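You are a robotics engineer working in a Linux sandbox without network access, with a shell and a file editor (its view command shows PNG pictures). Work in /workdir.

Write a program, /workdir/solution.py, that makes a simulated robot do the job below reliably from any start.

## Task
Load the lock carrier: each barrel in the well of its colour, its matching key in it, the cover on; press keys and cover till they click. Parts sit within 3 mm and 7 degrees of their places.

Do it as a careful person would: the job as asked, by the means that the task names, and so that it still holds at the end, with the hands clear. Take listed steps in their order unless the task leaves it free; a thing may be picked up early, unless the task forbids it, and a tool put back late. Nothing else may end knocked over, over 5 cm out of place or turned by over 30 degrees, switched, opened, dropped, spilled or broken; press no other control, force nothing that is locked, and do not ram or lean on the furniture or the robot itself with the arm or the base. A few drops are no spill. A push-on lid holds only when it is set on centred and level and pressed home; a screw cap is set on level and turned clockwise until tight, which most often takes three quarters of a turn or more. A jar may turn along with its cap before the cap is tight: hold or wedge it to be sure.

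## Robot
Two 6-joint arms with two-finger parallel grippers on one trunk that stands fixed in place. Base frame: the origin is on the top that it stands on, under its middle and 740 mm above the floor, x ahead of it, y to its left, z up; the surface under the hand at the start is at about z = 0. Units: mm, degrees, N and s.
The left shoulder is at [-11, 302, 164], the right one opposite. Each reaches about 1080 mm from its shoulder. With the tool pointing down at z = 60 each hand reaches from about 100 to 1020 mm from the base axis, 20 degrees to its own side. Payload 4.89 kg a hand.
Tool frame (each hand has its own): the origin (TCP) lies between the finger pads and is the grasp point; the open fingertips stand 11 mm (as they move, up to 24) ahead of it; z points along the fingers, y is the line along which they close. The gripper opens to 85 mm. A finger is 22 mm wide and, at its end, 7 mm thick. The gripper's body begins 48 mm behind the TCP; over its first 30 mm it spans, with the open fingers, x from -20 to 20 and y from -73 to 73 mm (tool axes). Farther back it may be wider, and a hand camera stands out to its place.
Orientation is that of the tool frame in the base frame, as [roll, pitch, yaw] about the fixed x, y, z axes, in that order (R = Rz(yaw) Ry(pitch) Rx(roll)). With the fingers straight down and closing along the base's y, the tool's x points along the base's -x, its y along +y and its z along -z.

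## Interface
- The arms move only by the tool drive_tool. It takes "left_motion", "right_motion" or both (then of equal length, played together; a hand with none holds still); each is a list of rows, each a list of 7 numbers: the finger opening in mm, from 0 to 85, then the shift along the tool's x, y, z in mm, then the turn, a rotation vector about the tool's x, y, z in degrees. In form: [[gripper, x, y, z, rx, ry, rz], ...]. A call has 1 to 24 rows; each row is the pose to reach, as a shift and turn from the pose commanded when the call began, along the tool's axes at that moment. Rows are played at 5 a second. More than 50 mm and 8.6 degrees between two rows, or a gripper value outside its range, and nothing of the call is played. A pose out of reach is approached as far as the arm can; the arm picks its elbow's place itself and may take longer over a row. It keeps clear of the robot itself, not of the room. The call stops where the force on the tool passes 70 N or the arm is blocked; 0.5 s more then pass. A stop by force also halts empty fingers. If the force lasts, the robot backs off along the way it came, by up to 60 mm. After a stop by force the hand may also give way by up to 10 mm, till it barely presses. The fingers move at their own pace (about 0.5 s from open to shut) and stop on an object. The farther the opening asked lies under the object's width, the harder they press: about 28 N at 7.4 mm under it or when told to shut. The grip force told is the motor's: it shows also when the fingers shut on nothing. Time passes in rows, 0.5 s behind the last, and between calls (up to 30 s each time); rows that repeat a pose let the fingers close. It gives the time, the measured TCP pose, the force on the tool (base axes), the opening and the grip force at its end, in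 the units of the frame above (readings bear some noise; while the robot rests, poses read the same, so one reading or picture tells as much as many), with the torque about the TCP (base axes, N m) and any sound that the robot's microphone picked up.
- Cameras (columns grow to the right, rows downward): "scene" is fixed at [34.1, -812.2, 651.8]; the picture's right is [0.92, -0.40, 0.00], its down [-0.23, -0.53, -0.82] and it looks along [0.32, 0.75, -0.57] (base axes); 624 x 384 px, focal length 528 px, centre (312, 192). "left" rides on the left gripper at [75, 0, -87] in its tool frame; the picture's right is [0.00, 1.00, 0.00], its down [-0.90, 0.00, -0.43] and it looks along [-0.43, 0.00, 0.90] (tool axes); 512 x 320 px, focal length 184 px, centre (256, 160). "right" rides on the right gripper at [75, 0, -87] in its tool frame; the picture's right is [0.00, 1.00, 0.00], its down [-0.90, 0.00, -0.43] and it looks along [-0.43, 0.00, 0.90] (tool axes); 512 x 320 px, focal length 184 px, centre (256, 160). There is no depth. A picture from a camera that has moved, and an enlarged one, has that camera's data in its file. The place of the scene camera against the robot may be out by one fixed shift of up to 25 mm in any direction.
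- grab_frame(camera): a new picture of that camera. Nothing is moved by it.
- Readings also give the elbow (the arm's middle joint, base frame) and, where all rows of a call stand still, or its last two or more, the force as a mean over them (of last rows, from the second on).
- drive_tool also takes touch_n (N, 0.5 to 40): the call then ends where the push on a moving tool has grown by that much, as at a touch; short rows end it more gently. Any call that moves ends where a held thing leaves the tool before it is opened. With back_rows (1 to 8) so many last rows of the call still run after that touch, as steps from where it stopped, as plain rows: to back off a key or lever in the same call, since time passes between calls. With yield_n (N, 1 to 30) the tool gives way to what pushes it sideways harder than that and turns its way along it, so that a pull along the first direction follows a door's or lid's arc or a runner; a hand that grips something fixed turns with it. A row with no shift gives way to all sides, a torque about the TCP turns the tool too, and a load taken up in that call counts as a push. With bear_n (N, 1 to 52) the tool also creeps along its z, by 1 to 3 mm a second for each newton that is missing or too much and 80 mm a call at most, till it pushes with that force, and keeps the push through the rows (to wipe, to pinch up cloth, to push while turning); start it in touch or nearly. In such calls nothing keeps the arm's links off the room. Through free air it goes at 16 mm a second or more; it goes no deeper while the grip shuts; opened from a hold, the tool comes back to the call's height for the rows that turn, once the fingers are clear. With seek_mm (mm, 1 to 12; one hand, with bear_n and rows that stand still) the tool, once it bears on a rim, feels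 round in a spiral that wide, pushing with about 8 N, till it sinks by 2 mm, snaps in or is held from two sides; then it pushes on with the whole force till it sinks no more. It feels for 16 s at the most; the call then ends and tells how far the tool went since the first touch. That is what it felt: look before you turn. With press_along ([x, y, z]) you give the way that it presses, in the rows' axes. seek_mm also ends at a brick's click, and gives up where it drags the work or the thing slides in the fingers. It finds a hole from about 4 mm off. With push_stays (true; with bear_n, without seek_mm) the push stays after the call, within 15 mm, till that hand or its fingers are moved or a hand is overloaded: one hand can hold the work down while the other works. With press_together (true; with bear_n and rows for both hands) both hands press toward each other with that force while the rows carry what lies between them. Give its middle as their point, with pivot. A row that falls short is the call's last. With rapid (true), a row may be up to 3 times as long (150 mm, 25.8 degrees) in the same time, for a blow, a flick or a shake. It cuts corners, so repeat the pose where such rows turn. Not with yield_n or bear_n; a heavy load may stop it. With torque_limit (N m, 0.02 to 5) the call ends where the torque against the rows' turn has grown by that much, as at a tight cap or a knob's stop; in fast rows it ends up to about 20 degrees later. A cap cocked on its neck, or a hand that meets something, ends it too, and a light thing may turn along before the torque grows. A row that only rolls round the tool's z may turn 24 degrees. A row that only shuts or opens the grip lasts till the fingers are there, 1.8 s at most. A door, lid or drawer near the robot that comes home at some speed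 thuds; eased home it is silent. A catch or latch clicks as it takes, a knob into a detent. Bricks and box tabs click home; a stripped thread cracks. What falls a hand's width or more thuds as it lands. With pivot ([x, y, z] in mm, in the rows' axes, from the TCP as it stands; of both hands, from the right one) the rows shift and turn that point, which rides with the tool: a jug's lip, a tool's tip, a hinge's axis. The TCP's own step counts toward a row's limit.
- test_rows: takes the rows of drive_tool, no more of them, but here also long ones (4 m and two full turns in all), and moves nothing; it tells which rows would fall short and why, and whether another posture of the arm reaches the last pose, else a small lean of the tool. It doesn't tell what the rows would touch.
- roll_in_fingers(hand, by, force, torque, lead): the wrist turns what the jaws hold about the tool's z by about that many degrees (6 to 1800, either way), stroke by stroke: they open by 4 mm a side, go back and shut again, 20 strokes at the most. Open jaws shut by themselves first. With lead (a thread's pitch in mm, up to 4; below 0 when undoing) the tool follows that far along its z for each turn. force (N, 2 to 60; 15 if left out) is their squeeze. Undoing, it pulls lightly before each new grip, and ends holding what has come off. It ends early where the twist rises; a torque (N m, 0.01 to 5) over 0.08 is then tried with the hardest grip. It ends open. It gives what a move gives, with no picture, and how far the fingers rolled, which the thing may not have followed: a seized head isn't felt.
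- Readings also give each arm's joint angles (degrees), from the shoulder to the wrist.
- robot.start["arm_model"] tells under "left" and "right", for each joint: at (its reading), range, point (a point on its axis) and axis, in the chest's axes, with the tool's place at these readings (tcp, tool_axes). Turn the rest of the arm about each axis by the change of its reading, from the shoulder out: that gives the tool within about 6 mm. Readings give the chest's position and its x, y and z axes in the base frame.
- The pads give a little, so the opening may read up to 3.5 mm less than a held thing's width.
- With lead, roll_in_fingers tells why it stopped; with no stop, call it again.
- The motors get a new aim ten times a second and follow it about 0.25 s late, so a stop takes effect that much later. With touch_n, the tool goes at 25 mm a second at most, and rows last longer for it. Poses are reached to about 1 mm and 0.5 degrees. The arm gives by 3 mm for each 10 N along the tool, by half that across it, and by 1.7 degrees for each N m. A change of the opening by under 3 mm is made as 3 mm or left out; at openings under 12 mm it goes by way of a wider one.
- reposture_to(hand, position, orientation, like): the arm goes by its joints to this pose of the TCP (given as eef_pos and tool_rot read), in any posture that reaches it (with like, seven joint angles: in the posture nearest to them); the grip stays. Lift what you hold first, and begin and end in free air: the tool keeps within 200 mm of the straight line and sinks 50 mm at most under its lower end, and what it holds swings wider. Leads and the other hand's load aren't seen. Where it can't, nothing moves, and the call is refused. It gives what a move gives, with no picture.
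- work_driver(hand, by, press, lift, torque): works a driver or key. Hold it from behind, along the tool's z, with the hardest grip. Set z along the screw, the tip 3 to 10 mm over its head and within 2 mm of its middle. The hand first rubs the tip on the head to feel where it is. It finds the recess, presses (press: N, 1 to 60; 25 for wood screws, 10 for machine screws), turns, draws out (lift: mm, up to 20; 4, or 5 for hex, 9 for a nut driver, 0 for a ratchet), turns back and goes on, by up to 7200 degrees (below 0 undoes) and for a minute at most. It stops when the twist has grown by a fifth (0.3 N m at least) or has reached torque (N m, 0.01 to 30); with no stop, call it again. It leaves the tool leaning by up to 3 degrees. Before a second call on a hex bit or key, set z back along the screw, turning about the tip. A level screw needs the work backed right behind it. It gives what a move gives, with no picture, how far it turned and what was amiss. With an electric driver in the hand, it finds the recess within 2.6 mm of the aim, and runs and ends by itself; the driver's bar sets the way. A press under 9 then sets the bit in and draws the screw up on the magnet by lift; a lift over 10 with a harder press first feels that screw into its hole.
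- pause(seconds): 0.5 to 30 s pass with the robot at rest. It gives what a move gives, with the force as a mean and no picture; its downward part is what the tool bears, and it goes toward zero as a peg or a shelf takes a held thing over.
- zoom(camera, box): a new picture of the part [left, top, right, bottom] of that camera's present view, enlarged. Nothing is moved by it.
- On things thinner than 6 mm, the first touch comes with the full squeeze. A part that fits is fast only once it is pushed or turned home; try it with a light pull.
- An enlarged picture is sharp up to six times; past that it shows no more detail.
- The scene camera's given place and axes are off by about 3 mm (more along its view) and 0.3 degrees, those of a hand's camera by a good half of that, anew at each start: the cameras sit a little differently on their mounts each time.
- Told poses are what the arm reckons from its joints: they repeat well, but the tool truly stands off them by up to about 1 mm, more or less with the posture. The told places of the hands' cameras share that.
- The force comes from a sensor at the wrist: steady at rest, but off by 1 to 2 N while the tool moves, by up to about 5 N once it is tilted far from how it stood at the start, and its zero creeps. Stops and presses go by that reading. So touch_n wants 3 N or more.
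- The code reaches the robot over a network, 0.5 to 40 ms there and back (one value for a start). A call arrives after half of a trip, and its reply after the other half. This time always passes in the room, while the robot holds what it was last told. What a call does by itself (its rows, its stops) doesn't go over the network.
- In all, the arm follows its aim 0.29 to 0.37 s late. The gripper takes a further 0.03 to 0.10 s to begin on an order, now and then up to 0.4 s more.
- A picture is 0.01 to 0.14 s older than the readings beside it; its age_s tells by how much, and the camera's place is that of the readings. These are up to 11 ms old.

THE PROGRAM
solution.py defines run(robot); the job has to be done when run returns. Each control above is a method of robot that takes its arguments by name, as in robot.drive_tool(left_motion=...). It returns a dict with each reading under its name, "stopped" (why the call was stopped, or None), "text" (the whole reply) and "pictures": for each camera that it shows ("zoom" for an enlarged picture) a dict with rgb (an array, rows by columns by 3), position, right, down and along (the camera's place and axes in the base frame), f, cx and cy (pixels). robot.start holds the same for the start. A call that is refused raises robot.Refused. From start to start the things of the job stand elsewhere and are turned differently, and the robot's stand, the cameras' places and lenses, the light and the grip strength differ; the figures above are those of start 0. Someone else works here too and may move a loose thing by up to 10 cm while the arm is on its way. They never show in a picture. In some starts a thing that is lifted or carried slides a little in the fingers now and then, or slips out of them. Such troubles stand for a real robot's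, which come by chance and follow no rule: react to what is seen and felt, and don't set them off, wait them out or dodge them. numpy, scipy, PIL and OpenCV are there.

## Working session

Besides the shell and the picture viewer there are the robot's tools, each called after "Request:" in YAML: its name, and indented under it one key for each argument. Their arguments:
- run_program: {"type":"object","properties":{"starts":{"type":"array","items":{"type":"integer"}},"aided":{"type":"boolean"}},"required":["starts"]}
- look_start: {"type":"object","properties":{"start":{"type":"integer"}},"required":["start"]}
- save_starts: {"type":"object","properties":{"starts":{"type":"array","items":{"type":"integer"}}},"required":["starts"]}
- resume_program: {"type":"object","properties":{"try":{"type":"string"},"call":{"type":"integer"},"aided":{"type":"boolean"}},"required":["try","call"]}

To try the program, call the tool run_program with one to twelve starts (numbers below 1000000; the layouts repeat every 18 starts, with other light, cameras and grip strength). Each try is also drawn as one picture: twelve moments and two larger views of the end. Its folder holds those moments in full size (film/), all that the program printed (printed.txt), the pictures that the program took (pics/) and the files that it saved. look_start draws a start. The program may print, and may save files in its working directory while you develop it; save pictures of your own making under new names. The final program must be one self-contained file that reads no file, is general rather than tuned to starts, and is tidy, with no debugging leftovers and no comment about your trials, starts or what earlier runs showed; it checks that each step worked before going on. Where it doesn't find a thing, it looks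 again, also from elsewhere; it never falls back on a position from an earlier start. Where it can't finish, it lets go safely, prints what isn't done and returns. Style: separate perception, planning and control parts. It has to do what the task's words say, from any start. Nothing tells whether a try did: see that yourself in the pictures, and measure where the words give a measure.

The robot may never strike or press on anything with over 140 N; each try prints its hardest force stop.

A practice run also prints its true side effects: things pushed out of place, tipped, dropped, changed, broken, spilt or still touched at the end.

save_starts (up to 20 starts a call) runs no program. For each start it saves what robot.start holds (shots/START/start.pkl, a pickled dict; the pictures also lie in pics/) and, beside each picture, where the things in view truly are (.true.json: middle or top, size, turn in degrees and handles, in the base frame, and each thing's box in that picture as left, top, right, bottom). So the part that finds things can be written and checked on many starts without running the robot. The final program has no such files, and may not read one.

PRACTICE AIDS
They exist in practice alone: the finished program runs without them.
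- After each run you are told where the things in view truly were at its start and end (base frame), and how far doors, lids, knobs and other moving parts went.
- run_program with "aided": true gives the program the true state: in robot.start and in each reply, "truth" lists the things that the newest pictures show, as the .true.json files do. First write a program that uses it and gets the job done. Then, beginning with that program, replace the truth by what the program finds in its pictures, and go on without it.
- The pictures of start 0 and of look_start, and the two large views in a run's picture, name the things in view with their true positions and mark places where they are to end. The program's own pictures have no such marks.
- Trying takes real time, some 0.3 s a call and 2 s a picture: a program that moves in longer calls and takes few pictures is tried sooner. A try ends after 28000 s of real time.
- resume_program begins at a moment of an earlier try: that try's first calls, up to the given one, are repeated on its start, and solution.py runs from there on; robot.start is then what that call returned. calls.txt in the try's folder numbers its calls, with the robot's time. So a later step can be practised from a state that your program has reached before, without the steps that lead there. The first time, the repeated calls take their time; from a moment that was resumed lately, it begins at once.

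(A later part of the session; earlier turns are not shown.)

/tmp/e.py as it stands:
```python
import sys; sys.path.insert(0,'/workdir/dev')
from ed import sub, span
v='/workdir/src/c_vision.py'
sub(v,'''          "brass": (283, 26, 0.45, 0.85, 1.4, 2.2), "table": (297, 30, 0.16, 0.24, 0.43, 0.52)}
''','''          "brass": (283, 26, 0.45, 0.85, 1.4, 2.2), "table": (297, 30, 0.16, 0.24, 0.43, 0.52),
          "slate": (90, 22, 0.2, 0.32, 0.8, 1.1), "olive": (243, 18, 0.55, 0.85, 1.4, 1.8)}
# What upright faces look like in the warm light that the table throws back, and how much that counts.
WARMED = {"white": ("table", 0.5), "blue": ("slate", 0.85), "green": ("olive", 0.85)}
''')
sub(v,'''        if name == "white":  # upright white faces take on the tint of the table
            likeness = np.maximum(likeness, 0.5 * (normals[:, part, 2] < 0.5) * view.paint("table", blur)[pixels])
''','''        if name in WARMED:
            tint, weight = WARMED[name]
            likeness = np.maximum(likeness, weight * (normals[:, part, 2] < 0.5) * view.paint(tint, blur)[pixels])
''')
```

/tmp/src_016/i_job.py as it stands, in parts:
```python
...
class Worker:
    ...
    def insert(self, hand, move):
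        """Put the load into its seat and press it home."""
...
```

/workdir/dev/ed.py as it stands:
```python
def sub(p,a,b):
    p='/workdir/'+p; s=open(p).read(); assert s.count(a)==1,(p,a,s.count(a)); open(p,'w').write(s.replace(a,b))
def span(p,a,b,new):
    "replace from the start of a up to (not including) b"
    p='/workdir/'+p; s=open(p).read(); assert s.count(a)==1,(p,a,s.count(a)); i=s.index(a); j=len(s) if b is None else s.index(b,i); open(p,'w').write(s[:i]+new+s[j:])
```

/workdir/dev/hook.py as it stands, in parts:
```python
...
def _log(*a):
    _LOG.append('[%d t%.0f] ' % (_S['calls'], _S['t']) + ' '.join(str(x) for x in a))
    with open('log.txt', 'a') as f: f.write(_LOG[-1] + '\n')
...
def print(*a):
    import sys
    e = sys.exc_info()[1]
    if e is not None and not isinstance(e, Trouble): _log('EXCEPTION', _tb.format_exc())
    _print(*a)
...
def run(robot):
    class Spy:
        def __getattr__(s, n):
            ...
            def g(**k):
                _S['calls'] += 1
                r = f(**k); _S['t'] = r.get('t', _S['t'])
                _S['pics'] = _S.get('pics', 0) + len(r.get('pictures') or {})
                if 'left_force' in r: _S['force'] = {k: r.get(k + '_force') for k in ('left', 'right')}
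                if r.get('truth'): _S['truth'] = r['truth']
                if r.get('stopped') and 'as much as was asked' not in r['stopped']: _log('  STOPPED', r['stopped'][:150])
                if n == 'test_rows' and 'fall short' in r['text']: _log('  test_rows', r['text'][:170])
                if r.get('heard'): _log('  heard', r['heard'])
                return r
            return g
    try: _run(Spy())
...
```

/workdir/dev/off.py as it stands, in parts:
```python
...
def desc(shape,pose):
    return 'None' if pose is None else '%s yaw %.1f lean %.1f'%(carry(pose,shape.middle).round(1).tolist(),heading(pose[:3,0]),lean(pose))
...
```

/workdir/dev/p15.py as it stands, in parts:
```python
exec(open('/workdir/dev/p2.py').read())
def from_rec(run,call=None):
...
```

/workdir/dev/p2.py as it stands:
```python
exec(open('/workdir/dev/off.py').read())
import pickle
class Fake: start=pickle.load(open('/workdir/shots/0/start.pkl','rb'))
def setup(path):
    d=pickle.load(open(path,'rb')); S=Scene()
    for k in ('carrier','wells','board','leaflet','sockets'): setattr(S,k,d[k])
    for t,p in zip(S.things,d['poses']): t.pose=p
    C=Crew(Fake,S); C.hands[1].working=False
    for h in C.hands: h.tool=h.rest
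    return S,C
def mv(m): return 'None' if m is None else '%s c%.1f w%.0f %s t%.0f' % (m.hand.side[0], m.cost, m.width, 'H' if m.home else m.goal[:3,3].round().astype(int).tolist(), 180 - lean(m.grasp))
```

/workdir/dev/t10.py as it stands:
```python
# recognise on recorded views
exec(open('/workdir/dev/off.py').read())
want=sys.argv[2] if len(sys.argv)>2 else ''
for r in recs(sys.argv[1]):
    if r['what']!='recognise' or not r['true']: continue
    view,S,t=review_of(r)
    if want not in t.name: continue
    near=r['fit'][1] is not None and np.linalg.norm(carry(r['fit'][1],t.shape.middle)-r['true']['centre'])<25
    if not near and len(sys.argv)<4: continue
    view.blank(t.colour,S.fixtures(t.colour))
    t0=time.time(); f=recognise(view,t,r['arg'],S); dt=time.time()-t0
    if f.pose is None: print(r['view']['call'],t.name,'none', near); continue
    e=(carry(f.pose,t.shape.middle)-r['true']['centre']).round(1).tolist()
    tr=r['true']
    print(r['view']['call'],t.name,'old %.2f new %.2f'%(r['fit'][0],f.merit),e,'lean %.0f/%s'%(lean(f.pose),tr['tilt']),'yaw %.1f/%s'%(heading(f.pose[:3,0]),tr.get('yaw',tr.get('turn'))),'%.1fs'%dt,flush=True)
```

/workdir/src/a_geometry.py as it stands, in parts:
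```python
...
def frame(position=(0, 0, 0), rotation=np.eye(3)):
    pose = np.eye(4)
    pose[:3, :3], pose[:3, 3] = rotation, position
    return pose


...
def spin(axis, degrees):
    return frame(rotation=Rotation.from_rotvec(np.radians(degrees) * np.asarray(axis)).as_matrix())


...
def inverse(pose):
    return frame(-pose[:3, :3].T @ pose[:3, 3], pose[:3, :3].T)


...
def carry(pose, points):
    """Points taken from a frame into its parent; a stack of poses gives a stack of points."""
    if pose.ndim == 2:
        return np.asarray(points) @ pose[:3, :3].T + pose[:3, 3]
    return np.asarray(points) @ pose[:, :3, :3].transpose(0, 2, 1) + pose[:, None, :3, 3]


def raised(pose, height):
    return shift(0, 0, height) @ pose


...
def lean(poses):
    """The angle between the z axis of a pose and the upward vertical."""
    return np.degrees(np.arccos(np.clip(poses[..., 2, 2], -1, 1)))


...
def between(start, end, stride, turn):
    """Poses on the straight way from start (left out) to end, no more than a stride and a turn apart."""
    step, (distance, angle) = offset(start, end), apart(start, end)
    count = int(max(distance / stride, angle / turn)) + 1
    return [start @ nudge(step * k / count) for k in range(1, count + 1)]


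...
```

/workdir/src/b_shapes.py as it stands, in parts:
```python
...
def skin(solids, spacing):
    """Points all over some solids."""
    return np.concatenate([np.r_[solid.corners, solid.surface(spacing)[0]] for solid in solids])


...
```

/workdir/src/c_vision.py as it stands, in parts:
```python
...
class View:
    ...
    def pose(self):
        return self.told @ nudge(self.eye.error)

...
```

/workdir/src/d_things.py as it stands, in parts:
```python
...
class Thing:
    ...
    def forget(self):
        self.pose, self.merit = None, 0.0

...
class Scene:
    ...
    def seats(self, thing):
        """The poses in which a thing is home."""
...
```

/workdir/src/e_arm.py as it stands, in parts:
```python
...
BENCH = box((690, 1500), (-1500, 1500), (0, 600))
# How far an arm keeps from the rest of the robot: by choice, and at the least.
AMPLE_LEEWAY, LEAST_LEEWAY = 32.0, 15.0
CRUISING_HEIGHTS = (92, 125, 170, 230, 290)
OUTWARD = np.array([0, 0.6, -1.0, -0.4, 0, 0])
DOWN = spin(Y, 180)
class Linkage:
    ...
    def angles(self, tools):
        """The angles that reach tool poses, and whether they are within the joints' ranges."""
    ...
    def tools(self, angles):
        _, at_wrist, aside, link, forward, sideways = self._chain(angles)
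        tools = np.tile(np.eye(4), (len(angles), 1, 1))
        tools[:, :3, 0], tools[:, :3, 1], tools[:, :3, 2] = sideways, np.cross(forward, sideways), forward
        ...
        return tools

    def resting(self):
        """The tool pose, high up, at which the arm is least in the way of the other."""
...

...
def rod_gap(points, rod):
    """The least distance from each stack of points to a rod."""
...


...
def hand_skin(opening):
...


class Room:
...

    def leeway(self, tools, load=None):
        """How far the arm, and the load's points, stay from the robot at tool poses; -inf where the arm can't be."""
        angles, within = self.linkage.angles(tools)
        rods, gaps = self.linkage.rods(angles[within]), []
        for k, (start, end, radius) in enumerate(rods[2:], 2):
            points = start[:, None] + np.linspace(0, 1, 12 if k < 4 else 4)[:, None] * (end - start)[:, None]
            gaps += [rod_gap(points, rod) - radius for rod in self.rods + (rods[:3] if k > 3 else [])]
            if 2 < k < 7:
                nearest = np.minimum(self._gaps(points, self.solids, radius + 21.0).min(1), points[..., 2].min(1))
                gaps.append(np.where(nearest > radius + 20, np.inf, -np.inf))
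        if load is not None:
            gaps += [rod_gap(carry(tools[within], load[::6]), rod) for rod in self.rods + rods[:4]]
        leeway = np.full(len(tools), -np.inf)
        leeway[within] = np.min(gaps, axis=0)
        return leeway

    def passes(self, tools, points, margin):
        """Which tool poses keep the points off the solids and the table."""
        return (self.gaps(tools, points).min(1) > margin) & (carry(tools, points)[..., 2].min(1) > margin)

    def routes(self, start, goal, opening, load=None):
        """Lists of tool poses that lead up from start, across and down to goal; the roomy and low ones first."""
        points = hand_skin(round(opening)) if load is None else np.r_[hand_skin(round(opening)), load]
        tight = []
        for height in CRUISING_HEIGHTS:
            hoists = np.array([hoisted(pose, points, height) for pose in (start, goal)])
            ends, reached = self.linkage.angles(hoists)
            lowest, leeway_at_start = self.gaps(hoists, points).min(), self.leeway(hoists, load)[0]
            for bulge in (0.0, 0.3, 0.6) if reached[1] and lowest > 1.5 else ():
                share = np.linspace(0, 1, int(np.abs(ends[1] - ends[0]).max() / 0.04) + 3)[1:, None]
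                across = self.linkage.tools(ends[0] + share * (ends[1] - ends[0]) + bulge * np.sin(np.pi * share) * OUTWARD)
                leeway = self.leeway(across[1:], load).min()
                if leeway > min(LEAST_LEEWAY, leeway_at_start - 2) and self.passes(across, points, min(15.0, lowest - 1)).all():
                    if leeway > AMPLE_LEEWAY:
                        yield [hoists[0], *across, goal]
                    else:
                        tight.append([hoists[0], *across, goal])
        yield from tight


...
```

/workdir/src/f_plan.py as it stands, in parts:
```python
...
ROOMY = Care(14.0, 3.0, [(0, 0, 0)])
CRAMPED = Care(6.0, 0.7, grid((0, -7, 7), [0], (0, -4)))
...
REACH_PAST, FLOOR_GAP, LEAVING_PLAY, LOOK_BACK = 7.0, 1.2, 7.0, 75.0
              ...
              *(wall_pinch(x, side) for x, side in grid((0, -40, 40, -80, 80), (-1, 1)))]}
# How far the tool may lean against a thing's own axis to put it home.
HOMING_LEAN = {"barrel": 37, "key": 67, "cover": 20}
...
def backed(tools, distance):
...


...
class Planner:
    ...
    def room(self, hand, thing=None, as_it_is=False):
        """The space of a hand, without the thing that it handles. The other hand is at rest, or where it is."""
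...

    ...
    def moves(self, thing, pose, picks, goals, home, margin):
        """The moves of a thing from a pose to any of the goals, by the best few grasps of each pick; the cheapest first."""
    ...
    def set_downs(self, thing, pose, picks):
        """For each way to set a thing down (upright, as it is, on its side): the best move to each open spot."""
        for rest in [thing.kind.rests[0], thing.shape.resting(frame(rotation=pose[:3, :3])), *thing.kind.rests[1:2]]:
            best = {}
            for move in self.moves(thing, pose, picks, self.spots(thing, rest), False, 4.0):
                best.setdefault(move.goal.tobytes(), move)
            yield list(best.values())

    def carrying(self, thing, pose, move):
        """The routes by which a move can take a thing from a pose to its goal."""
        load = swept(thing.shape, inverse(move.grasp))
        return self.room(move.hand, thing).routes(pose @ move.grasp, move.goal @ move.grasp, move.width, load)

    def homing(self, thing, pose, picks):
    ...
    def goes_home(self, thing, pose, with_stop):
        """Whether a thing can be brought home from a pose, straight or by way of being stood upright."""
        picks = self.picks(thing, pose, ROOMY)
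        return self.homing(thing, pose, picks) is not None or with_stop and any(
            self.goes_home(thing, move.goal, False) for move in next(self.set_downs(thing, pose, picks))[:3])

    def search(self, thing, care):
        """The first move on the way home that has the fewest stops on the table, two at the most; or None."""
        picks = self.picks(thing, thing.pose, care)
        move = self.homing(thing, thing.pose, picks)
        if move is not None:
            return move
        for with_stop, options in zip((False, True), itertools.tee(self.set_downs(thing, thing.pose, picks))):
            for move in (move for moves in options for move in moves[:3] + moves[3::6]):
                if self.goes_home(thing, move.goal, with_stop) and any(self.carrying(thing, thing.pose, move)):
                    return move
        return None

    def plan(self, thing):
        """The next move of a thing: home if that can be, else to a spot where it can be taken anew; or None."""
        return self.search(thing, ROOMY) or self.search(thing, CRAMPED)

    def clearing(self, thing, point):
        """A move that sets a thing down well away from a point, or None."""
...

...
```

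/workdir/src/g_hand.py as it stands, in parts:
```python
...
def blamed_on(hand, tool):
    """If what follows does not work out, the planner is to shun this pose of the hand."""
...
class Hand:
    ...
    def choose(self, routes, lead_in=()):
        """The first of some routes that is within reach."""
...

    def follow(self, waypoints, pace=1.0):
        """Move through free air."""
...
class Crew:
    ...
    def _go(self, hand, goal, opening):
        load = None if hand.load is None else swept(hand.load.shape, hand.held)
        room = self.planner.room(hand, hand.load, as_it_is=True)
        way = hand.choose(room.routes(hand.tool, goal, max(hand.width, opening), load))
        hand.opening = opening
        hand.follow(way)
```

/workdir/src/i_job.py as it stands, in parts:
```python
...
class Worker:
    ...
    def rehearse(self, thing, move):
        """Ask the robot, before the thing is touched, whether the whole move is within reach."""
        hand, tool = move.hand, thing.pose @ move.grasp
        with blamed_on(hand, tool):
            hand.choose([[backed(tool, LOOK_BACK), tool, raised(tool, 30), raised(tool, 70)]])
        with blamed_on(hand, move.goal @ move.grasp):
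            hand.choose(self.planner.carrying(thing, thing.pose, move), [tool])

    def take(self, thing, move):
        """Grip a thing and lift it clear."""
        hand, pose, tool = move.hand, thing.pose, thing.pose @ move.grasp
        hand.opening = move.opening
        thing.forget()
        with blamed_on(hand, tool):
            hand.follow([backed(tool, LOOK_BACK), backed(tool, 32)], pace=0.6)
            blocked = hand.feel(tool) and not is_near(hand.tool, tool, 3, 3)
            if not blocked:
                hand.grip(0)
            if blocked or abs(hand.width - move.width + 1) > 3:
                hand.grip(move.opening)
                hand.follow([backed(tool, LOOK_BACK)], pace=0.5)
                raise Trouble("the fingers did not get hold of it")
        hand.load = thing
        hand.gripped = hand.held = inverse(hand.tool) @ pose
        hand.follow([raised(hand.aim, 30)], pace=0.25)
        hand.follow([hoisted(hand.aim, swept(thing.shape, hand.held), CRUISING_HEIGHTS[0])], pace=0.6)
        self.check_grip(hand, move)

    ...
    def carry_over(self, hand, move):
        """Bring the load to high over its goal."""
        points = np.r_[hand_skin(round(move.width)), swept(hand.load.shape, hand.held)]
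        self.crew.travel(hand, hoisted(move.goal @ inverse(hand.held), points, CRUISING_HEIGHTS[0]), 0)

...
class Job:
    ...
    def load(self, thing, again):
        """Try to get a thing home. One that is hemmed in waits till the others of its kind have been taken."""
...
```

```bash
cd /workdir; sed -i "s#/workdir/src/c_vision.py#src/c_vision.py#" /tmp/e.py; python /tmp/e.py; export OMP_NUM_THREADS=1; (for r in 024_start135 019_start117 019_start102; do python dev/t10.py runs/$r "blue key" ; python dev/t10.py runs/$r "green key"; done;  python dev/t10.py runs/024_start135 "blue barrel") > /tmp/o1 & (for r in 024_start133 024_start137 024_start140; do python dev/t10.py runs/$r "blue key"; python dev/t10.py runs/$r "green key";  done; python dev/t10.py runs/024_start140 "blue barrel") > /tmp/o2; wait; cat /tmp/o1 /tmp/o2
```

```text
43 blue key old 0.59 new 0.61 [-0.8, 0.6, -0.0] lean 0/0 yaw 59.6/-120.0 2.6s
285 blue key old 0.29 new 0.78 [-0.2, -0.3, -0.0] lean 0/0 yaw 59.8/-120.0 0.6s
289 blue key old 0.27 new 0.80 [0.1, -0.4, 0.0] lean 0/0 yaw 60.0/-120.0 0.6s
294 blue key old 0.31 new 0.77 [0.0, 0.1, 0.0] lean 0/0 yaw 60.1/-120.0 0.6s
296 blue key old 0.57 new 0.76 [-0.0, 0.0, 0.0] lean 0/0 yaw 60.0/-120.0 0.6s
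300 blue key old 0.28 new 0.78 [0.1, -0.3, -0.0] lean 0/0 yaw -119.9/-120.0 0.6s
44 green key old 0.54 new 0.63 [-0.1, 0.7, 0.0] lean 0/0 yaw 59.7/-120.0 2.8s
332 green key old 0.73 new 0.83 [-0.4, 0.6, -0.0] lean 0/0 yaw -120.2/-120.0 0.6s
43 blue key old 0.58 new 0.59 [-1.2, 0.0, -0.0] lean 0/0 yaw 60.2/-120.0 2.6s
416 blue key old 0.56 new 0.82 [-1.0, 0.4, -0.0] lean 0/0 yaw -120.1/-120.0 0.6s
44 green key old 0.60 new 0.71 [-0.5, -0.1, 0.0] lean 0/0 yaw 60.0/-120.0 0.7s
441 green key old 0.83 new 0.86 [-0.6, 0.7, -0.0] lean 0/0 yaw -120.3/-120.0 0.7s
47 blue key old 0.69 new 0.71 [-0.3, 0.1, 0.0] lean 0/0 yaw 85.0/-95.0 0.6s
234 blue key old 0.53 new 0.82 [-0.2, 0.2, -0.0] lean 0/0 yaw -95.0/-95.0 0.7s
48 green key old 0.56 new 0.67 [0.1, 0.3, 0.0] lean 0/0 yaw -94.7/-95.0 0.6s
258 green key old 0.81 new 0.84 [0.2, -0.1, -0.0] lean 0/0 yaw -95.0/-95.0 0.7s
24 blue barrel old 0.60 new 0.61 [-0.8, 0.4, -0.5] lean 0/0 yaw -179.0/-179.0 2.2s
102 blue barrel old 0.74 new 0.75 [-0.9, 0.4, -0.5] lean 0/0 yaw -178.9/-179.0 1.0s
43 blue key old 0.74 new 0.75 [0.9, 1.2, -0.0] lean 0/0 yaw 111.6/-68.0 0.6s
308 blue key old 0.53 new 0.81 [-0.2, 0.9, -0.0] lean 0/0 yaw 111.2/-69.0 0.7s
44 green key old 0.40 new 0.63 [0.9, 1.1, 0.0] lean 0/0 yaw 111.5/-68.0 2.6s
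335 green key old 0.60 new 0.82 [0.0, 0.9, -0.0] lean 0/0 yaw 111.1/-69.0 0.6s
26 blue key old 0.61 new 0.73 [0.7, -1.1, 0.0] lean 0/0 yaw 100.3/-79.0 0.6s
233 blue key old 0.56 new 0.81 [0.0, -0.1, -0.0] lean 0/0 yaw 101.0/-79.0 0.7s
44 green key old 0.54 new 0.62 [0.0, -0.1, 0.0] lean 0/0 yaw 101.6/-79.0 2.6s
260 green key old 0.68 new 0.83 [0.3, 0.3, 0.0] lean 0/0 yaw 100.8/-79.0 0.6s
44 blue key old 0.60 new 0.70 [-0.2, -1.0, 0.0] lean 0/0 yaw 77.7/-102.0 0.6s
328 blue key old 0.57 new 0.81 [-0.6, -0.9, -0.0] lean 0/0 yaw 77.5/-102.0 0.7s
45 green key old 0.51 new 0.80 [0.7, -0.9, 0.0] lean 0/0 yaw -102.7/-102.0 0.6s
355 green key old 0.68 new 0.84 [0.1, -0.8, -0.0] lean 0/0 yaw -102.5/-102.0 0.7s
24 blue barrel old 0.49 new 0.50 [0.7, -1.5, 0.1] lean 90/90 yaw -94.0/-94.0 2.0s
96 blue barrel old 0.77 new 0.79 [-0.2, -1.1, 0.1] lean 90/90 yaw -94.4/-94.0 1.0s
101 blue barrel old 0.78 new 0.78 [-0.3, -1.1, 0.0] lean 90/90 yaw -94.1/-94.0 1.0s
123 blue barrel old 0.69 new 0.69 [0.2, -0.2, -0.4] lean 90/90 yaw -94.8/-94.0 1.0s
124 blue barrel old 0.66 new 0.66 [0.2, -0.3, -0.4] lean 90/90 yaw -94.8/-94.0 1.1s
148 blue barrel old 0.77 new 0.77 [-0.0, -1.1, -0.5] lean 0/0 yaw 59.3/60.0 1.1s
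149 blue barrel old 0.74 new 0.74 [-0.0, -1.2, -0.5] lean 0/0 yaw 59.2/60.0 1.1s
```

```bash
cd /workdir; cat > /tmp/e.py <<'E'
import sys; sys.path.insert(0,'/workdir/dev')
from ed import sub, span
a='src/e_arm.py'; p='src/f_plan.py'
sub(a,'''    def leeway(self, tools, load=None):
        """How far the arm, and the load's points, stay from the robot at tool poses; -inf where the arm can't be."""
''','''    def leeway(self, tools):
        """How far the arm stays from the rest of the robot at tool poses; -inf where it can't be."""
''')
sub(a,'''        if load is not None:
            gaps += [rod_gap(carry(tools[within], load[::6]), rod) for rod in self.rods + rods[:4]]
        leeway = np.full(len(tools), -np.inf)
        leeway[within] = np.min(gaps, axis=0)
        return leeway
''','''        leeway = np.full(len(tools), -np.inf)
        leeway[within] = np.min(gaps, axis=0)
        return leeway

    def spares_robot(self, tools, load):
        """Whether a load's points keep off the robot along tool poses, or at least come no nearer than at the first."""
        rods = self.linkage.rods(self.linkage.angles(tools)[0])
        gaps = np.min([rod_gap(carry(tools, load), rod) for rod in self.rods + rods[:4]], axis=0)
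        return gaps.min() > min(LOAD_LEEWAY, gaps[0] - 2)
''')
sub(a,'''leeway_at_start = self.gaps(hoists, points).min(), self.leeway(hoists, load)[0]''','''leeway_at_start = self.gaps(hoists, points).min(), self.leeway(hoists)[0]''')
sub(a,'''                leeway = self.leeway(across[1:], load).min()
                if leeway > min(LEAST_LEEWAY, leeway_at_start - 2) and self.passes(across, points, min(15.0, lowest - 1)).all():
                    if leeway > AMPLE_LEEWAY:
                        yield [hoists[0], *across, goal]
                    else:
                        tight.append([hoists[0], *across, goal])
''','''                leeway, route = self.leeway(across[1:]).min(), [hoists[0], *across, goal]
                if leeway < min(LEAST_LEEWAY, leeway_at_start - 2) or not self.passes(across, points, min(15.0, lowest - 1)).all():
                    continue
                whole = [start, *between(start, hoists[0], 30, 9), *across, *between(hoists[1], goal, 30, 9)]
                if load is None or self.spares_robot(np.array(whole), load):
                    if leeway > AMPLE_LEEWAY:
                        yield route
                    else:
                        tight.append(route)
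''')
sub(a,'''# How far an arm keeps from the rest of the robot: by choice, and at the least.
AMPLE_LEEWAY, LEAST_LEEWAY = 32.0, 15.0
''','''# How far an arm keeps from the rest of the robot, by choice and at the least, and how far its load does.
AMPLE_LEEWAY, LEAST_LEEWAY, LOAD_LEEWAY = 32.0, 15.0, 36.0
''')
sub(p,'''# How far the tool may lean''','''# The ways in which a thing stands firm on the table. From the first it goes home most easily.
FIRM_RESTS = {"barrel": BARRELS.rests[:3], "key": [KEY.resting(spin(Y, angle)) for angle in (90, -90)],
              "cover": [COVER.resting(spin(X, angle)) for angle in (0, 90, -90)]}
# How far the tool may lean''')
sub(p,'''        """For each way to set a thing down (upright, as it is, on its side): the best move to each open spot."""
        for rest in [thing.kind.rests[0], thing.shape.resting(frame(rotation=pose[:3, :3])), *thing.kind.rests[1:2]]:
''','''        """For each way to set a thing down, firmly or else as it is: the best move to each open spot."""
        first, *others = FIRM_RESTS[thing.kind.name]
        rests = [first, *sorted(others, key=lambda rest: -rest[2, :3] @ pose[2, :3])]
        if max(rest[2, :3] @ pose[2, :3] for rest in rests) < 0.99:
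            rests.append(thing.shape.resting(frame(rotation=pose[:3, :3])))
        for rest in rests:
''')
sub(p,'''        return self.search(thing, ROOMY) or self.search(thing, CRAMPED)
''','''        return self.search(thing, ROOMY) or self.search(thing, CRAMPED) or self.clearing(thing, thing.pose[:3, 3])
''')
h='dev/hook.py'
sub(h,'''                if r.get('heard'): _log('  heard', r['heard'])''','''                if r.get('heard'): _log('  heard', r['heard'])
                for line in r.get('text', '').splitlines():
                    if 'leant' in line or 'trunk or arm' in line and line != _S.get('lean'): _log('  LEANT', line); _S['lean'] = line''')
E
python /tmp/e.py; grep -n "def between" -A10 src/a_geometry.py; grep -n "leeway(" src/*.py; cat dev/p6.py; export OMP_NUM_THREADS=1; python dev/p15.py runs/024_start129 | cut -c1-250
```

```text
102:def between(start, end, stride, turn):
103-    """Poses on the straight way from start (left out) to end, no more than a stride and a turn apart."""
104-    step, (distance, angle) = offset(start, end), apart(start, end)
105-    count = int(max(distance / stride, angle / turn)) + 1
106-    return [start @ nudge(step * k / count) for k in range(1, count + 1)]
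107-
108-
109-def spread_out(places, headings):
110-    """A level pose for every place and heading."""
111-    poses = np.tile(np.array([spin(Z, angle) for angle in headings]), (len(places), 1, 1))
112-    poses[:, :3, 3] = np.repeat(places, len(headings), axis=0)
src/e_arm.py:121:    def leeway(self, tools):
src/e_arm.py:152:            lowest, leeway_at_start = self.gaps(hoists, points).min(), self.leeway(hoists)[0]
src/e_arm.py:156:                leeway, route = self.leeway(across[1:]).min(), [hoists[0], *across, goal]
src/f_plan.py:104:        leeway = room.leeway(poses[live])
src/f_plan.py:160:        tools = tools[room.leeway(tools) > AMPLE_LEEWAY]
exec(open('/workdir/dev/p2.py').read())
for f in sys.argv[1:]:
    S,C=setup(f); P=C.planner; out=[]
    for t in S.things:
        if t.pose is None: out.append('?'); 
        else:
            S.place(t,Fit(1,t.pose)); seq=[]
            for _ in range(3):
                t0=time.time(); m=P.plan(t); seq.append(mv(m)+(' (%.0fs)'%(time.time()-t0) if time.time()-t0>3 else ''))
                if m is None or m.home: break
                t.pose=m.goal
            out.append(' > '.join(seq))
        t.pose=S.seats(t)[0]; t.seated=True
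    print(f,' | '.join(out),flush=True)
white barrel [485.3, 122.6, 14.6] yaw -15.3 lean 91.2 up in thing [-0.62 -0.79 -0.02] axis [ 0.25  0.97 -0.02] [497.92401812 -98.47259855] 3.3546870481594198
picks 0.2
left 41 [(36, 89, 14)]
right 41 [(36, 89, 15), (36, 89, 12), (51, 89, 13)]
0 [] 0.3 [] []
0 [] 0.8 [] []
0 [] 1.0 [] []
80 ['r c14.1 w41 [445, 130, 15] t90', 'r c14.7 w41 [426, -50, 15] t90', 'r c14.8 w41 [376, -45, 15] t90', 'r c14.8 w41 [370, -6, 15] t90'] 1.9 [True, True, True, True] [False, False]
picks 0.4
left 41 [(36, 89, 14), (36, 89, 14), (36, 89, 16), (36, 89, 15), (36, 89, 15), (21, 90, 11), (21, 90, 11), (21, 90, 11), (21, 90, 11), (7, 90, 10), (7, 90, 10), (7, 90, 10)]
right 41 [(36, 89, 16), (36, 89, 16), (36, 89, 18), (36, 89, 16), (36, 89, 17), (21, 90, 13), (21, 90, 13), (21, 90, 13), (21, 90, 13), (7, 90, 12), (7, 90, 12), (7, 90, 11)]
0 [] 0.9 [] []
85 ['l c14.2 w41 [402, 10, 7] t90', 'l c14.3 w41 [402, -20, 7] t90', 'l c14.4 w41 [400, 0, 7] t90', 'l c14.4 w41 [372, -20, 7] t90'] 3.0 [True, True, True, True] [True, True]
0 [] 9.4 [] []
89 ['l c10.6 w41 [445, 130, 15] t90', 'l c10.6 w41 [376, 75, 24] t90', 'l c10.7 w41 [355, 100, 24] t90', 'l c10.9 w41 [366, 70, 24] t90'] 11.5 [True, True, True, True] [False, False]
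```

```bash
cd /workdir; export OMP_NUM_THREADS=1; (python dev/p6.py runs/024*/scene.pkl runs/018*/scene.pkl runs/017*/scene.pkl > /tmp/o1 2>&1 &  python dev/p6.py runs/019*/scene.pkl > /tmp/o2 2>&1; wait); cat /tmp/o1 /tmp/o2 | sed -E 's/[lr] c[0-9]\.[0-9] w(17|22|33) H t0/./g; s/runs.//; s/.scene.pkl//'
```

```text
Still running in the background as job /tmp/bash_jobs.1000/1549ab6645ce (pid 8371).
```

```bash
cat /tmp/bash_jobs.1000/1549ab6645ce/stdout
```

```text
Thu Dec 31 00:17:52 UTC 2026
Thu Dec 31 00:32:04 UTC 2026
024_start129 . | . | . | . | . | . | . | . | . | . | . | . | l c10.8 w70 [300, 150, 9] t45 (4s) > l c1.9 w14 H t0
024_start133 . | l c5.3 w33 [410, -42, 7] t90 (12s) > l c13.0 w33 [450, -30, 0] t45 (3s) > . | . | . | . | l c13.0 w33 [270, 0, 0] t45 (3s) > . | . | . | . | . | . | . | l c10.3 w70 [330, 180, 9] t45 (4s) > l c1.8 w14 H t0
024_start134 . | . | . | r c11.6 w33 [220, 72, 7] t90 (9s) > r c15.8 w33 [210, 240, 9] t60 > . | . | . | . | . | . | . | . | . | l c10.7 w70 [300, 300, 9] t45 (14s) > r c3.7 w14 H t0 (9s)
024_start135 l c16.2 w33 [420, 90, 9] t60 > . | . | . | l c13.6 w33 [330, 0, 0] t45 > . | . | . | . | . | . | . | . | . | l c10.5 w70 [390, 300, 0] t45 (6s) > l c2.0 w14 H t0
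024_start137 . | . | . | . | . | . | . | . | . | . | . | . | None (370s)
024_start140 . | l c14.6 w33 [300, 90, 9] t30 > . | . | . | l c13.4 w33 [300, 90, 9] t75 > . | . | . | . | . | . | . | . | l c12.3 w70 [330, 180, 9] t75 (4s) > l c2.1 w14 H t0
024_start142 . | l c13.3 w33 [390, -30, 0] t45 > . | . | . | l c14.0 w33 [270, 0, 0] t30 (3s) > . | . | . | . | . | . | . | . | l c10.4 w70 [330, 180, 9] t45 (7s) > l c1.8 w14 H t0
024_start143 . | . | . | l c13.9 w33 [270, 90, 9] t60 > . | l c13.5 w33 [270, 90, 9] t60 > . | . | . | . | . | . | . | . | l c12.1 w70 H t15
Traceback (most recent call last):
  File "/workdir/dev/p6.py", line 3, in <module>
    S,C=setup(f); P=C.planner; out=[]
        ~~~~~^^^
  File "<string>", line 5, in setup
FileNotFoundError: [Errno 2] No such file or directory: '018*'
019_start101 . | . | . | . | . | . | . | . | . | . | . | . | None (398s)
019_start102 . | . | . | . | . | . | . | . | . | . | . | . | l c6.0 w70 [330, 104, 37] t90 (50s) > l c12.3 w70 H t15
019_start103 . | . | . | . | . | . | . | . | . | . | . | . | l c10.4 w70 [330, 180, 9] t45 (4s) > l c1.7 w14 H t0
019_start104 . | l c14.5 w33 [300, 90, 9] t30 (3s) > . | . | . | l c13.4 w33 [300, 90, 9] t75 > . | . | . | . | . | . | . | . | l c12.3 w70 [330, 180, 9] t75 (4s) > l c2.1 w14 H t0
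019_start105 r c20.6 w33 [300, -60, 0] t60 > . | . | . | l c7.6 w33 [400, 18, 7] t105 (14s) > l c12.0 w33 [390, 0, 0] t30 (4s) > . | . | . | . | . | . | . | . | . | l c10.6 w70 [300, 390, 0] t45 (30s) > r c3.9 w14 H t0 (10s)
019_start109 . | . | . | . | . | . | . | . | . | . | . | . | l c10.5 w70 [300, 360, 0] t45 (11s) > r c3.9 w14 H t0 (8s)
019_start110 l c4.8 w17 H t15 | l c6.7 w33 H t15 | . | l c3.2 w17 [341, 38, 17] t90 (15s) > l c11.4 w17 [360, 0, 0] t60 (3s) > . | . | . | . | . | l c6.5 w22 H t15 | . | . | . | l c1.9 w14 H t0
019_start111 . | . | . | . | . | . | . | . | . | . | . | . | l c10.9 w70 [330, 180, 9] t45 (18s) > l c1.8 w14 H t0
019_start114 r c21.6 w33 [330, 120, 9] t60 > . | . | . | . | . | . | . | . | . | . | . | . | l c10.7 w70 [330, 180, 9] t45 (4s) > l c1.9 w14 H t0
019_start115 . | l c5.7 w33 [430, -42, 7] t90 (13s) > l c18.0 w33 [450, 0, 0] t60 (3s) > . | . | . | . | l c13.0 w33 [270, -30, 0] t45 > . | . | . | . | . | . | . | l c10.3 w70 [330, 180, 9] t45 (4s) > l c1.8 w14 H t0
019_start116 . | . | . | r c12.1 w33 [228, 80, 7] t90 (9s) > l c4.7 w33 [228, 80, 7] t90 (18s) > l c4.7 w33 [228, 80, 7] t90 (18s) | . | . | . | l c14.2 w22 [330, -298, 3] t120 (29s) > r c15.8 w22 H t30 | . | . | . | . | l c10.7 w70 [300, 240, 9] t45 (6s) > l c2.0 w14 H t0
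019_start117 l c19.9 w33 [420, 90, 9] t60 > . | . | . | l c13.7 w33 [330, 0, 0] t45 > . | . | . | . | . | . | . | . | . | l c10.6 w70 [330, 180, 9] t45 (6s) > l c1.9 w14 H t0
```

```bash
cd /workdir; cat > /tmp/e.py <<'E'
import sys; sys.path.insert(0,'/workdir/dev')
from ed import sub, span
a='src/e_arm.py'; p='src/f_plan.py'; g='src/g_hand.py'; j='src/i_job.py'
sub(a,"32.0, 15.0, 36.0","32.0, 15.0, 22.0")
sub(a,'''OUTWARD = np''','''SIDESTEPS = [(0, 0, 0), (50, 0, 0), (35, -35, 0), (35, 35, 0), (0, -50, 0), (0, 50, 0), (90, 0, 0)]
OUTWARD = np''')
s=open('/workdir/'+a).read()
i=s.index('    def routes(self, start')
s=s[:i]+'''    def lift(self, start, opening, load):
        """Tool poses that lift a load to the lowest cruising height, with a step aside if the robot is over it; or None."""
        for step in SIDESTEPS:
            aside = frame(step) @ start
            top = hoisted(aside, swept(load), CRUISING_HEIGHTS[0])
            way = np.array([start, *between(start, aside, 15, 9), *between(aside, top, 30, 9)])
            if self.spares_robot(way, load) and (not any(step) or (
                    self.leeway(way).min() > LEAST_LEEWAY and self.passes(way[1:], np.r_[hand_skin(round(opening)), load], 4.0).all())):
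                return [start, aside, top]
        return None

    def routes(self, start, goal, opening, load=None):
        """Lists of tool poses that lead up from start, across and down to goal; the roomy and low ones first."""
        points = hand_skin(round(opening)) if load is None else np.r_[hand_skin(round(opening)), swept(load)]
        tight = []
        for height in CRUISING_HEIGHTS:
            hoists = np.array([hoisted(pose, points, height) for pose in (start, goal)])
            ends, reached = self.linkage.angles(hoists)
            lowest, leeway_at_start = self.gaps(hoists, points).min(), self.leeway(hoists)[0]
            rise, fall = [start, *between(start, hoists[0], 30, 9)], between(hoists[1], goal, 30, 9)
            if not reached[1] or lowest < 1.5 or not self.spares_robot(np.array(rise + fall), load):
                continue
            for bulge in (0.0, 0.3, 0.6):
                share = np.linspace(0, 1, int(np.abs(ends[1] - ends[0]).max() / 0.04) + 3)[1:, None]
                across = self.linkage.tools(ends[0] + share * (ends[1] - ends[0]) + bulge * np.sin(np.pi * share) * OUTWARD)
                leeway = self.leeway(across[1:]).min()
                if (leeway > min(LEAST_LEEWAY, leeway_at_start - 2) and self.passes(across, points, min(15.0, lowest - 1)).all()
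                        and self.spares_robot(np.array([start, *across]), load)):
                    if leeway > AMPLE_LEEWAY:
                        yield [hoists[0], *across, goal]
                    else:
                        tight.append([hoists[0], *across, goal])
        yield from tight


def hoisted(tool, points, height):
    """The tool raised, if need be, till none of its points is below a height."""
    return raised(tool, max(0.0, height - carry(tool, points)[:, 2].min()))


def load_points(shape, held):
    """Points of a held thing in the tool frame."""
    return carry(held, shape.skin[::3])


def swept(load):
    """Points of the space that a load takes even if it swings between the pads."""
    return np.concatenate([carry(spin(Y, angle), load) for angle in (-45, 0, 45)])
'''
open('/workdir/'+a,'w').write(s)
sub(a,'''        rods = self.linkage.rods(self.linkage.angles(tools)[0])
        gaps = np.min''','''        if load is None:
            return True
        rods = self.linkage.rods(self.linkage.angles(tools)[0])
        gaps = np.min''')
sub(p,'''    def carrying(self, thing, pose, move):
        """The routes by which a move can take a thing from a pose to its goal."""
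        load = swept(thing.shape, inverse(move.grasp))
        return self.room(move.hand, thing).routes(pose @ move.grasp, move.goal @ move.grasp, move.width, load)
''','''    def lifting(self, thing, pose, move):
        """The tool poses by which a move lifts a thing from a pose, or None."""
        load = load_points(thing.shape, inverse(move.grasp))
        return self.room(move.hand, thing).lift(raised(pose @ move.grasp, 30), move.width, load)

    def carrying(self, thing, pose, move):
        """The routes by which a move can take a thing, once lifted from a pose, to its goal."""
        lift, load = self.lifting(thing, pose, move), load_points(thing.shape, inverse(move.grasp))
        return self.room(move.hand, thing).routes(lift[-1], move.goal @ move.grasp, move.width, load) if lift else ()
''')
sub(p,'''            self.goes_home(thing, move.goal, False) for move in next(self.set_downs(thing, pose, picks))[:3])''',
'''            any(self.carrying(thing, pose, move)) and self.goes_home(thing, move.goal, False)
            for move in next(self.set_downs(thing, pose, picks))[:3])''')
sub(p,'''                if self.goes_home(thing, move.goal, with_stop) and any(self.carrying(thing, thing.pose, move)):''',
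'''                if any(self.carrying(thing, thing.pose, move)) and self.goes_home(thing, move.goal, with_stop):''')
sub(g,"load = None if hand.load is None else swept(hand.load.shape, hand.held)","load = None if hand.load is None else load_points(hand.load.shape, hand.held)")
sub(j,'''            hand.choose([[backed(tool, LOOK_BACK), tool, raised(tool, 30), raised(tool, 70)]])
        with blamed_on(hand, move.goal @ move.grasp):
            hand.choose(self.planner.carrying(thing, thing.pose, move), [tool])
''','''            hand.choose([[backed(tool, LOOK_BACK), tool, *lift]])
        with blamed_on(hand, move.goal @ move.grasp):
            hand.choose(self.planner.carrying(thing, thing.pose, move), [tool, *lift[1:]])
''')
sub(j,'''        hand, tool = move.hand, thing.pose @ move.grasp
        with blamed_on(hand, tool):
''','''        hand, tool, lift = move.hand, thing.pose @ move.grasp, self.planner.lifting(thing, thing.pose, move)
        with blamed_on(hand, tool):
''')
sub(j,'''        hand.opening = move.opening
        thing.forget()
''','''        hand.opening, lift = move.opening, self.planner.lifting(thing, pose, move)
        thing.forget()
''')
sub(j,'''        hand.follow([raised(hand.aim, 30)], pace=0.25)
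        hand.follow([hoisted(hand.aim, swept(thing.shape, hand.held), CRUISING_HEIGHTS[0])], pace=0.6)
''','''        hand.follow(lift[:1], pace=0.25)
        hand.follow(lift[1:], pace=0.6)
''')
sub(j,"swept(hand.load.shape, hand.held)]","swept(load_points(hand.load.shape, hand.held))]")
E
python /tmp/e.py; grep -n "swept" src/*.py; export OMP_NUM_THREADS=1; (timeout 560 python dev/p6.py runs/024*/scene.pkl > /tmp/o1 2>&1 &  timeout 560 python dev/p6.py runs/019*/scene.pkl > /tmp/o2 2>&1; wait); cat /tmp/o1 /tmp/o2 | sed -E 's/[lr] c[0-9]\.[0-9] w(17|22|33) H t0/./g; s/runs.//; s/.scene.pkl//'
```

```text
src/e_arm.py:152:            top = hoisted(aside, swept(load), CRUISING_HEIGHTS[0])
src/e_arm.py:161:        points = hand_skin(round(opening)) if load is None else np.r_[hand_skin(round(opening)), swept(load)]
src/e_arm.py:193:def swept(load):
src/i_job.py:93:        points = np.r_[hand_skin(round(move.width)), swept(load_points(hand.load.shape, hand.held))]
024_start129 . | . | . | . | . | . | . | . | . | . | . | . | l c10.8 w70 [300, 150, 9] t45 (4s) > l c1.9 w14 H t0
024_start133 . | l c5.3 w33 [410, -42, 7] t90 (14s) > l c13.0 w33 [450, -30, 0] t45 (3s) > . | . | . | . | l c13.0 w33 [270, 0, 0] t45 (3s) > . | . | . | . | . | . | . | l c10.3 w70 [330, 180, 9] t45 (4s) > l c1.8 w14 H t0
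024_start134 . | . | . | r c11.6 w33 [220, 72, 7] t90 (10s) > r c15.8 w33 [210, 240, 9] t60 > . | . | . | . | . | . | . | . | . | l c12.2 w70 H t15
024_start135 l c16.2 w33 [420, 90, 9] t60 (3s) > . | . | . | l c13.6 w33 [330, 0, 0] t45 > . | . | . | . | . | . | . | . | . | l c10.5 w70 [390, 300, 0] t45 (4s) > l c2.0 w14 H t0
024_start137 . | . | . | . | . | . | . | . | . | . | . | . | r c11.1 w70 [217, 170, 37] t90 (7s) > l c12.6 w70 H t15
024_start140 . | l c14.6 w33 [300, 90, 9] t30 (3s) > . | . | . | l c13.4 w33 [300, 90, 9] t75 > . | . | . | . | . | . | . | . | l c12.3 w70 [330, 180, 9] t75 (5s) > l c2.1 w14 H t0
024_start142 . | l c13.3 w33 [390, -30, 0] t45 > . | . | . | l c14.0 w33 [270, 0, 0] t30 (3s) > . | . | . | . | . | . | . | . | l c10.4 w70 [330, 180, 9] t45 (5s) > l c1.8 w14 H t0
024_start143 . | . | . | l c13.9 w33 [270, 90, 9] t60 > . | l c13.5 w33 [270, 90, 9] t60 > . | . | . | . | . | . | . | . | l c12.1 w70 H t15
019_start101 . | . | . | . | . | . | . | . | . | . | . | . | r c16.6 w75 [217, 170, 37] t90 (7s) > l c12.7 w70 H t15
019_start102 . | . | . | . | . | . | . | . | . | . | . | . | l c12.4 w70 [300, 180, 9] t75 (4s) > l c2.1 w14 H t0
019_start103 . | . | . | . | . | . | . | . | . | . | . | . | l c10.4 w70 [330, 180, 9] t45 (4s) > l c1.7 w14 H t0
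019_start104 . | l c14.5 w33 [300, 90, 9] t30 (3s) > . | . | . | l c13.4 w33 [300, 90, 9] t75 > . | . | . | . | . | . | . | . | l c12.3 w70 [330, 180, 9] t75 (5s) > l c2.1 w14 H t0
019_start105 r c20.6 w33 [300, -60, 0] t60 > . | . | . | l c7.6 w33 [400, 18, 7] t105 (15s) > l c12.0 w33 [390, 0, 0] t30 (4s) > . | . | . | . | . | . | . | . | . | l c10.6 w70 [300, 390, 0] t45 (4s) > l c2.2 w14 H t0
019_start109 . | . | . | . | . | . | . | . | . | . | . | . | l c10.5 w70 [300, 360, 0] t45 (4s) > l c2.2 w14 H t0
019_start110 l c4.8 w17 H t15 | l c6.7 w33 H t15 | . | l c3.2 w17 [341, 38, 17] t90 (18s) > l c11.4 w17 [360, 0, 0] t60 (4s) > . | . | . | . | . | l c6.5 w22 H t15 | . | . | . | l c1.9 w14 H t0
019_start111 . | . | . | . | . | . | . | . | . | . | . | . | l c10.9 w70 [240, 300, 0] t45 (4s) > l c2.5 w14 H t15
019_start114 r c21.6 w33 [330, 120, 9] t60 > . | . | . | . | . | . | . | . | . | . | . | . | l c10.7 w70 [330, 180, 9] t45 (4s) > l c1.9 w14 H t0
019_start115 . | l c5.7 w33 [430, -42, 7] t90 (15s) > l c18.0 w33 [450, 0, 0] t60 (3s) > . | . | . | . | l c13.0 w33 [270, -30, 0] t45 (3s) > . | . | . | . | . | . | . | l c10.3 w70 [330, 180, 9] t45 (4s) > l c1.8 w14 H t0
019_start116 . | . | . | r c12.3 w33 [240, 70, 7] t90 (15s) > r c14.9 w33 [270, 90, 0] t45 (3s) > . | . | . | . | l c14.2 w22 [330, -298, 3] t120 (32s) > r c15.8 w22 H t30 | . | . | . | . | l c12.2 w70 H t15
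019_start117 l c19.9 w33 [420, 90, 9] t60 > . | . | . | l c13.7 w33 [330, 0, 0] t45 > . | . | . | . | . | . | . | . | . | l c10.6 w70 [330, 180, 9] t45 (4s) > l c1.9 w14 H t0
```

```bash
cd /workdir; grep -E "place green key" runs/019_start116/log.txt | head -3; grep -E "place yellow barrel" runs/019_start110/log.txt | head -3;  grep "plan yellow barrel" runs/019_start110/log.txt
```

```text
[26 t32]   place green key 0.54 [229.0, -228.5, 32.0] yaw -81 lean 0 seat -
[341 t677]   place green key 0.80 [229.3, -228.7, 32.0] yaw -81 lean 0 seat -
[363 t706]   place green key 0.88 [248.8, -13.8, 61.2] yaw 26 lean 0 seat [1.2, 0.9, 2.2, -0.2, 0.3, -0.2]
[27 t31]   place yellow barrel 0.48 [468.5, 161.8, 16.3] yaw -83 lean 90 seat -
[126 t221]   place yellow barrel 0.56 [468.2, 162.5, 16.3] yaw -83 lean 90 seat -
[147 t262]   place yellow barrel 0.56 [297.1, 27.2, 17.9] yaw -144 lean 90 seat -
[122 t188] plan yellow barrel left cost 3.0 w 17 home False tilt-in-thing 90 goal [341.0, 38.0, 17.0] tool lean 6 cpu 32.1
[126 t221] plan yellow barrel left cost 1.6 w 17 home False tilt-in-thing 90 goal [288.0, 46.0, 17.0] tool lean 6 cpu 9.7
[143 t258] plan yellow barrel left cost 15.2 w 17 home True tilt-in-thing 30 goal [226.0, -142.0, 16.0] tool lean 30 cpu 0.7
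[148 t262] plan yellow barrel left cost 9.5 w 17 home False tilt-in-thing 45 goal [300.0, 30.0, 0.0] tool lean 45 cpu 23.3
[152 t298] plan yellow barrel left cost 7.9 w 17 home False tilt-in-thing 45 goal [300.0, 30.0, 0.0] tool lean 45 cpu 23.5
[164 t336] plan yellow barrel left cost 15.2 w 17 home True tilt-in-thing 30 goal [226.0, -142.0, 16.0] tool lean 30 cpu 0.7
[168 t347] plan yellow barrel left cost 13.3 w 17 home True tilt-in-thing 30 goal [226.0, -142.0, 16.0] tool lean 30 cpu 0.7
[210 t396] plan yellow barrel left cost 4.8 w 17 home True tilt-in-thing 0 goal [226.0, -142.0, 16.0] tool lean 0 cpu 2.1
[215 t400] plan yellow barrel left cost 5.5 w 33 home True tilt-in-thing 0 goal [226.0, -142.0, 16.0] tool lean 0 cpu 1.8
[219 t413] plan yellow barrel left cost 3.5 w 33 home True tilt-in-thing 0 goal [226.0, -142.0, 16.0] tool lean 0 cpu 1.8
```

```bash
cd /workdir; grep "plan green key" runs/019_start116/log.txt runs/024_start134/log.txt; cat > /tmp/a.py <<'E'
exec(open('/workdir/dev/p2.py').read())
S,C=setup('runs/019_start116/scene.pkl'); P=C.planner; k=8
for t in S.things[:k]: t.pose=S.seats(t)[0]; t.seated=True
t=S.things[k]; print(desc(t.shape,t.pose)); print([desc(KEY,p) for p in S.sockets.values()]); print([desc(o.shape,o.pose) for o in S.things[9:]])
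for care in (ROOMY,CRAMPED):
    picks=P.picks(t,t.pose,care)
    for h,room,g in picks:
        if len(g.tools): print(h.side,round(g.width),[(int(180-lean(t.pose@x)),int(180-lean(x)),round(c)) for x,c in zip(g.tools,g.costs)][:12])
    ms=P.moves(t,t.pose,picks,S.seats(t),True,1.0); print([(mv(m),P.lifting(t,t.pose,m) is not None, any(P.carrying(t,t.pose,m))) for m in ms[:12]])
E
python /tmp/a.py
```

```text
runs/019_start116/log.txt:[336 t670] plan green key right cost 3.8 w 22 home True tilt-in-thing 0 goal [248.0, -15.0, 57.0] tool lean 0 cpu 0.9
runs/019_start116/log.txt:[341 t677] plan green key right cost 1.9 w 22 home True tilt-in-thing 0 goal [248.0, -15.0, 57.0] tool lean 0 cpu 0.9
runs/024_start134/log.txt:[345 t572] plan green key right cost 3.9 w 22 home True tilt-in-thing 0 goal [248.0, -17.0, 57.0] tool lean 0 cpu 0.6
runs/024_start134/log.txt:[350 t578] plan green key right cost 2.2 w 22 home True tilt-in-thing 0 goal [248.0, -17.0, 57.0] tool lean 0 cpu 0.6
[229.0, -228.5, 32.0] yaw -81.2 lean 0.0
['[332.4, -167.3, 32.0] yaw 99.6 lean 0.0', '[229.0, -228.5, 32.0] yaw -81.2 lean 0.0', '[339.4, -210.8, 32.0] yaw 99.4 lean 0.0', '[221.9, -185.1, 32.0] yaw -81.2 lean 0.0', '[284.3, -219.6, 32.0] yaw 99.1 lean 0.0', '[276.4, -172.9, 32.0] yaw 89.8 lean 0.0']
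['[339.4, -210.8, 32.0] yaw 99.4 lean 0.0', '[221.9, -185.1, 32.0] yaw -81.2 lean 0.0', '[284.3, -219.6, 32.0] yaw 99.1 lean 0.0', '[384.8, 321.0, 37.0] yaw -177.8 lean 90.0']
left 22 [(44, 45, 11), (29, 30, 6), (14, 15, 3), (0, 0, 2), (15, 15, 3), (30, 30, 3), (30, 30, 7), (15, 15, 3), (0, 0, 3), (14, 15, 3), (29, 30, 4), (44, 45, 6)]
left 7 [(44, 45, 16), (29, 30, 12), (14, 15, 8), (0, 0, 8), (15, 15, 8), (30, 30, 9), (15, 15, 8), (0, 0, 8), (14, 15, 8), (29, 30, 9), (44, 45, 10)]
right 22 [(44, 45, 13), (29, 30, 8), (14, 15, 5), (0, 0, 4), (0, 0, 4), (14, 15, 5), (29, 30, 6), (44, 45, 7), (59, 59, 11)]
right 7 [(0, 0, 10), (0, 0, 10), (14, 15, 10), (29, 30, 11), (44, 45, 12)]
[('l c3.7 w22 H t0', True, True), ('l c3.8 w22 H t0', True, True), ('l c4.4 w22 H t0', True, True), ('l c5.3 w22 H t15', True, True), ('l c5.3 w22 H t15', True, True), ('l c5.7 w22 H t0', True, True), ('l c5.8 w22 H t15', True, True), ('l c5.9 w22 H t15', True, True), ('r c6.0 w22 H t0', True, True), ('r c6.0 w22 H t0', True, True), ('l c6.2 w22 H t15', True, True), ('r c6.2 w22 H t0', True, True)]
left 22 [(44, 45, 13), (44, 45, 15), (44, 45, 13), (44, 45, 12), (44, 45, 17), (29, 30, 7), (29, 30, 8), (29, 30, 8), (29, 30, 8), (29, 30, 9), (29, 30, 10), (14, 15, 4)]
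left 7 [(44, 45, 17), (44, 45, 17), (44, 45, 18), (44, 45, 18), (44, 45, 18), (44, 45, 19), (29, 30, 12), (29, 30, 13), (29, 30, 14), (29, 30, 13), (29, 30, 14), (29, 30, 14)]
right 22 [(44, 45, 15), (44, 45, 17), (44, 45, 15), (44, 45, 14), (44, 45, 19), (29, 30, 9), (29, 30, 10), (29, 30, 10), (29, 30, 10), (29, 30, 12), (29, 30, 12), (14, 15, 6)]
right 7 [(0, 0, 11), (0, 0, 11), (0, 0, 13), (0, 0, 12), (0, 0, 11), (0, 0, 11), (0, 0, 12), (0, 0, 12), (0, 0, 12), (0, 0, 12), (14, 15, 11), (14, 15, 11)]
[('l c3.8 w22 H t0', True, True), ('l c3.9 w22 H t0', True, True), ('l c4.4 w22 H t0', True, True), ('l c4.4 w22 H t0', True, True), ('l c5.0 w22 H t15', True, True), ('l c5.0 w22 H t15', True, True), ('l c5.1 w22 H t0', True, True), ('r c6.1 w22 H t0', True, True), ('r c6.1 w22 H t0', True, True), ('l c6.2 w22 H t15', True, True), ('l c6.3 w22 H t15', True, True), ('r c6.3 w22 H t0', True, True)]
```

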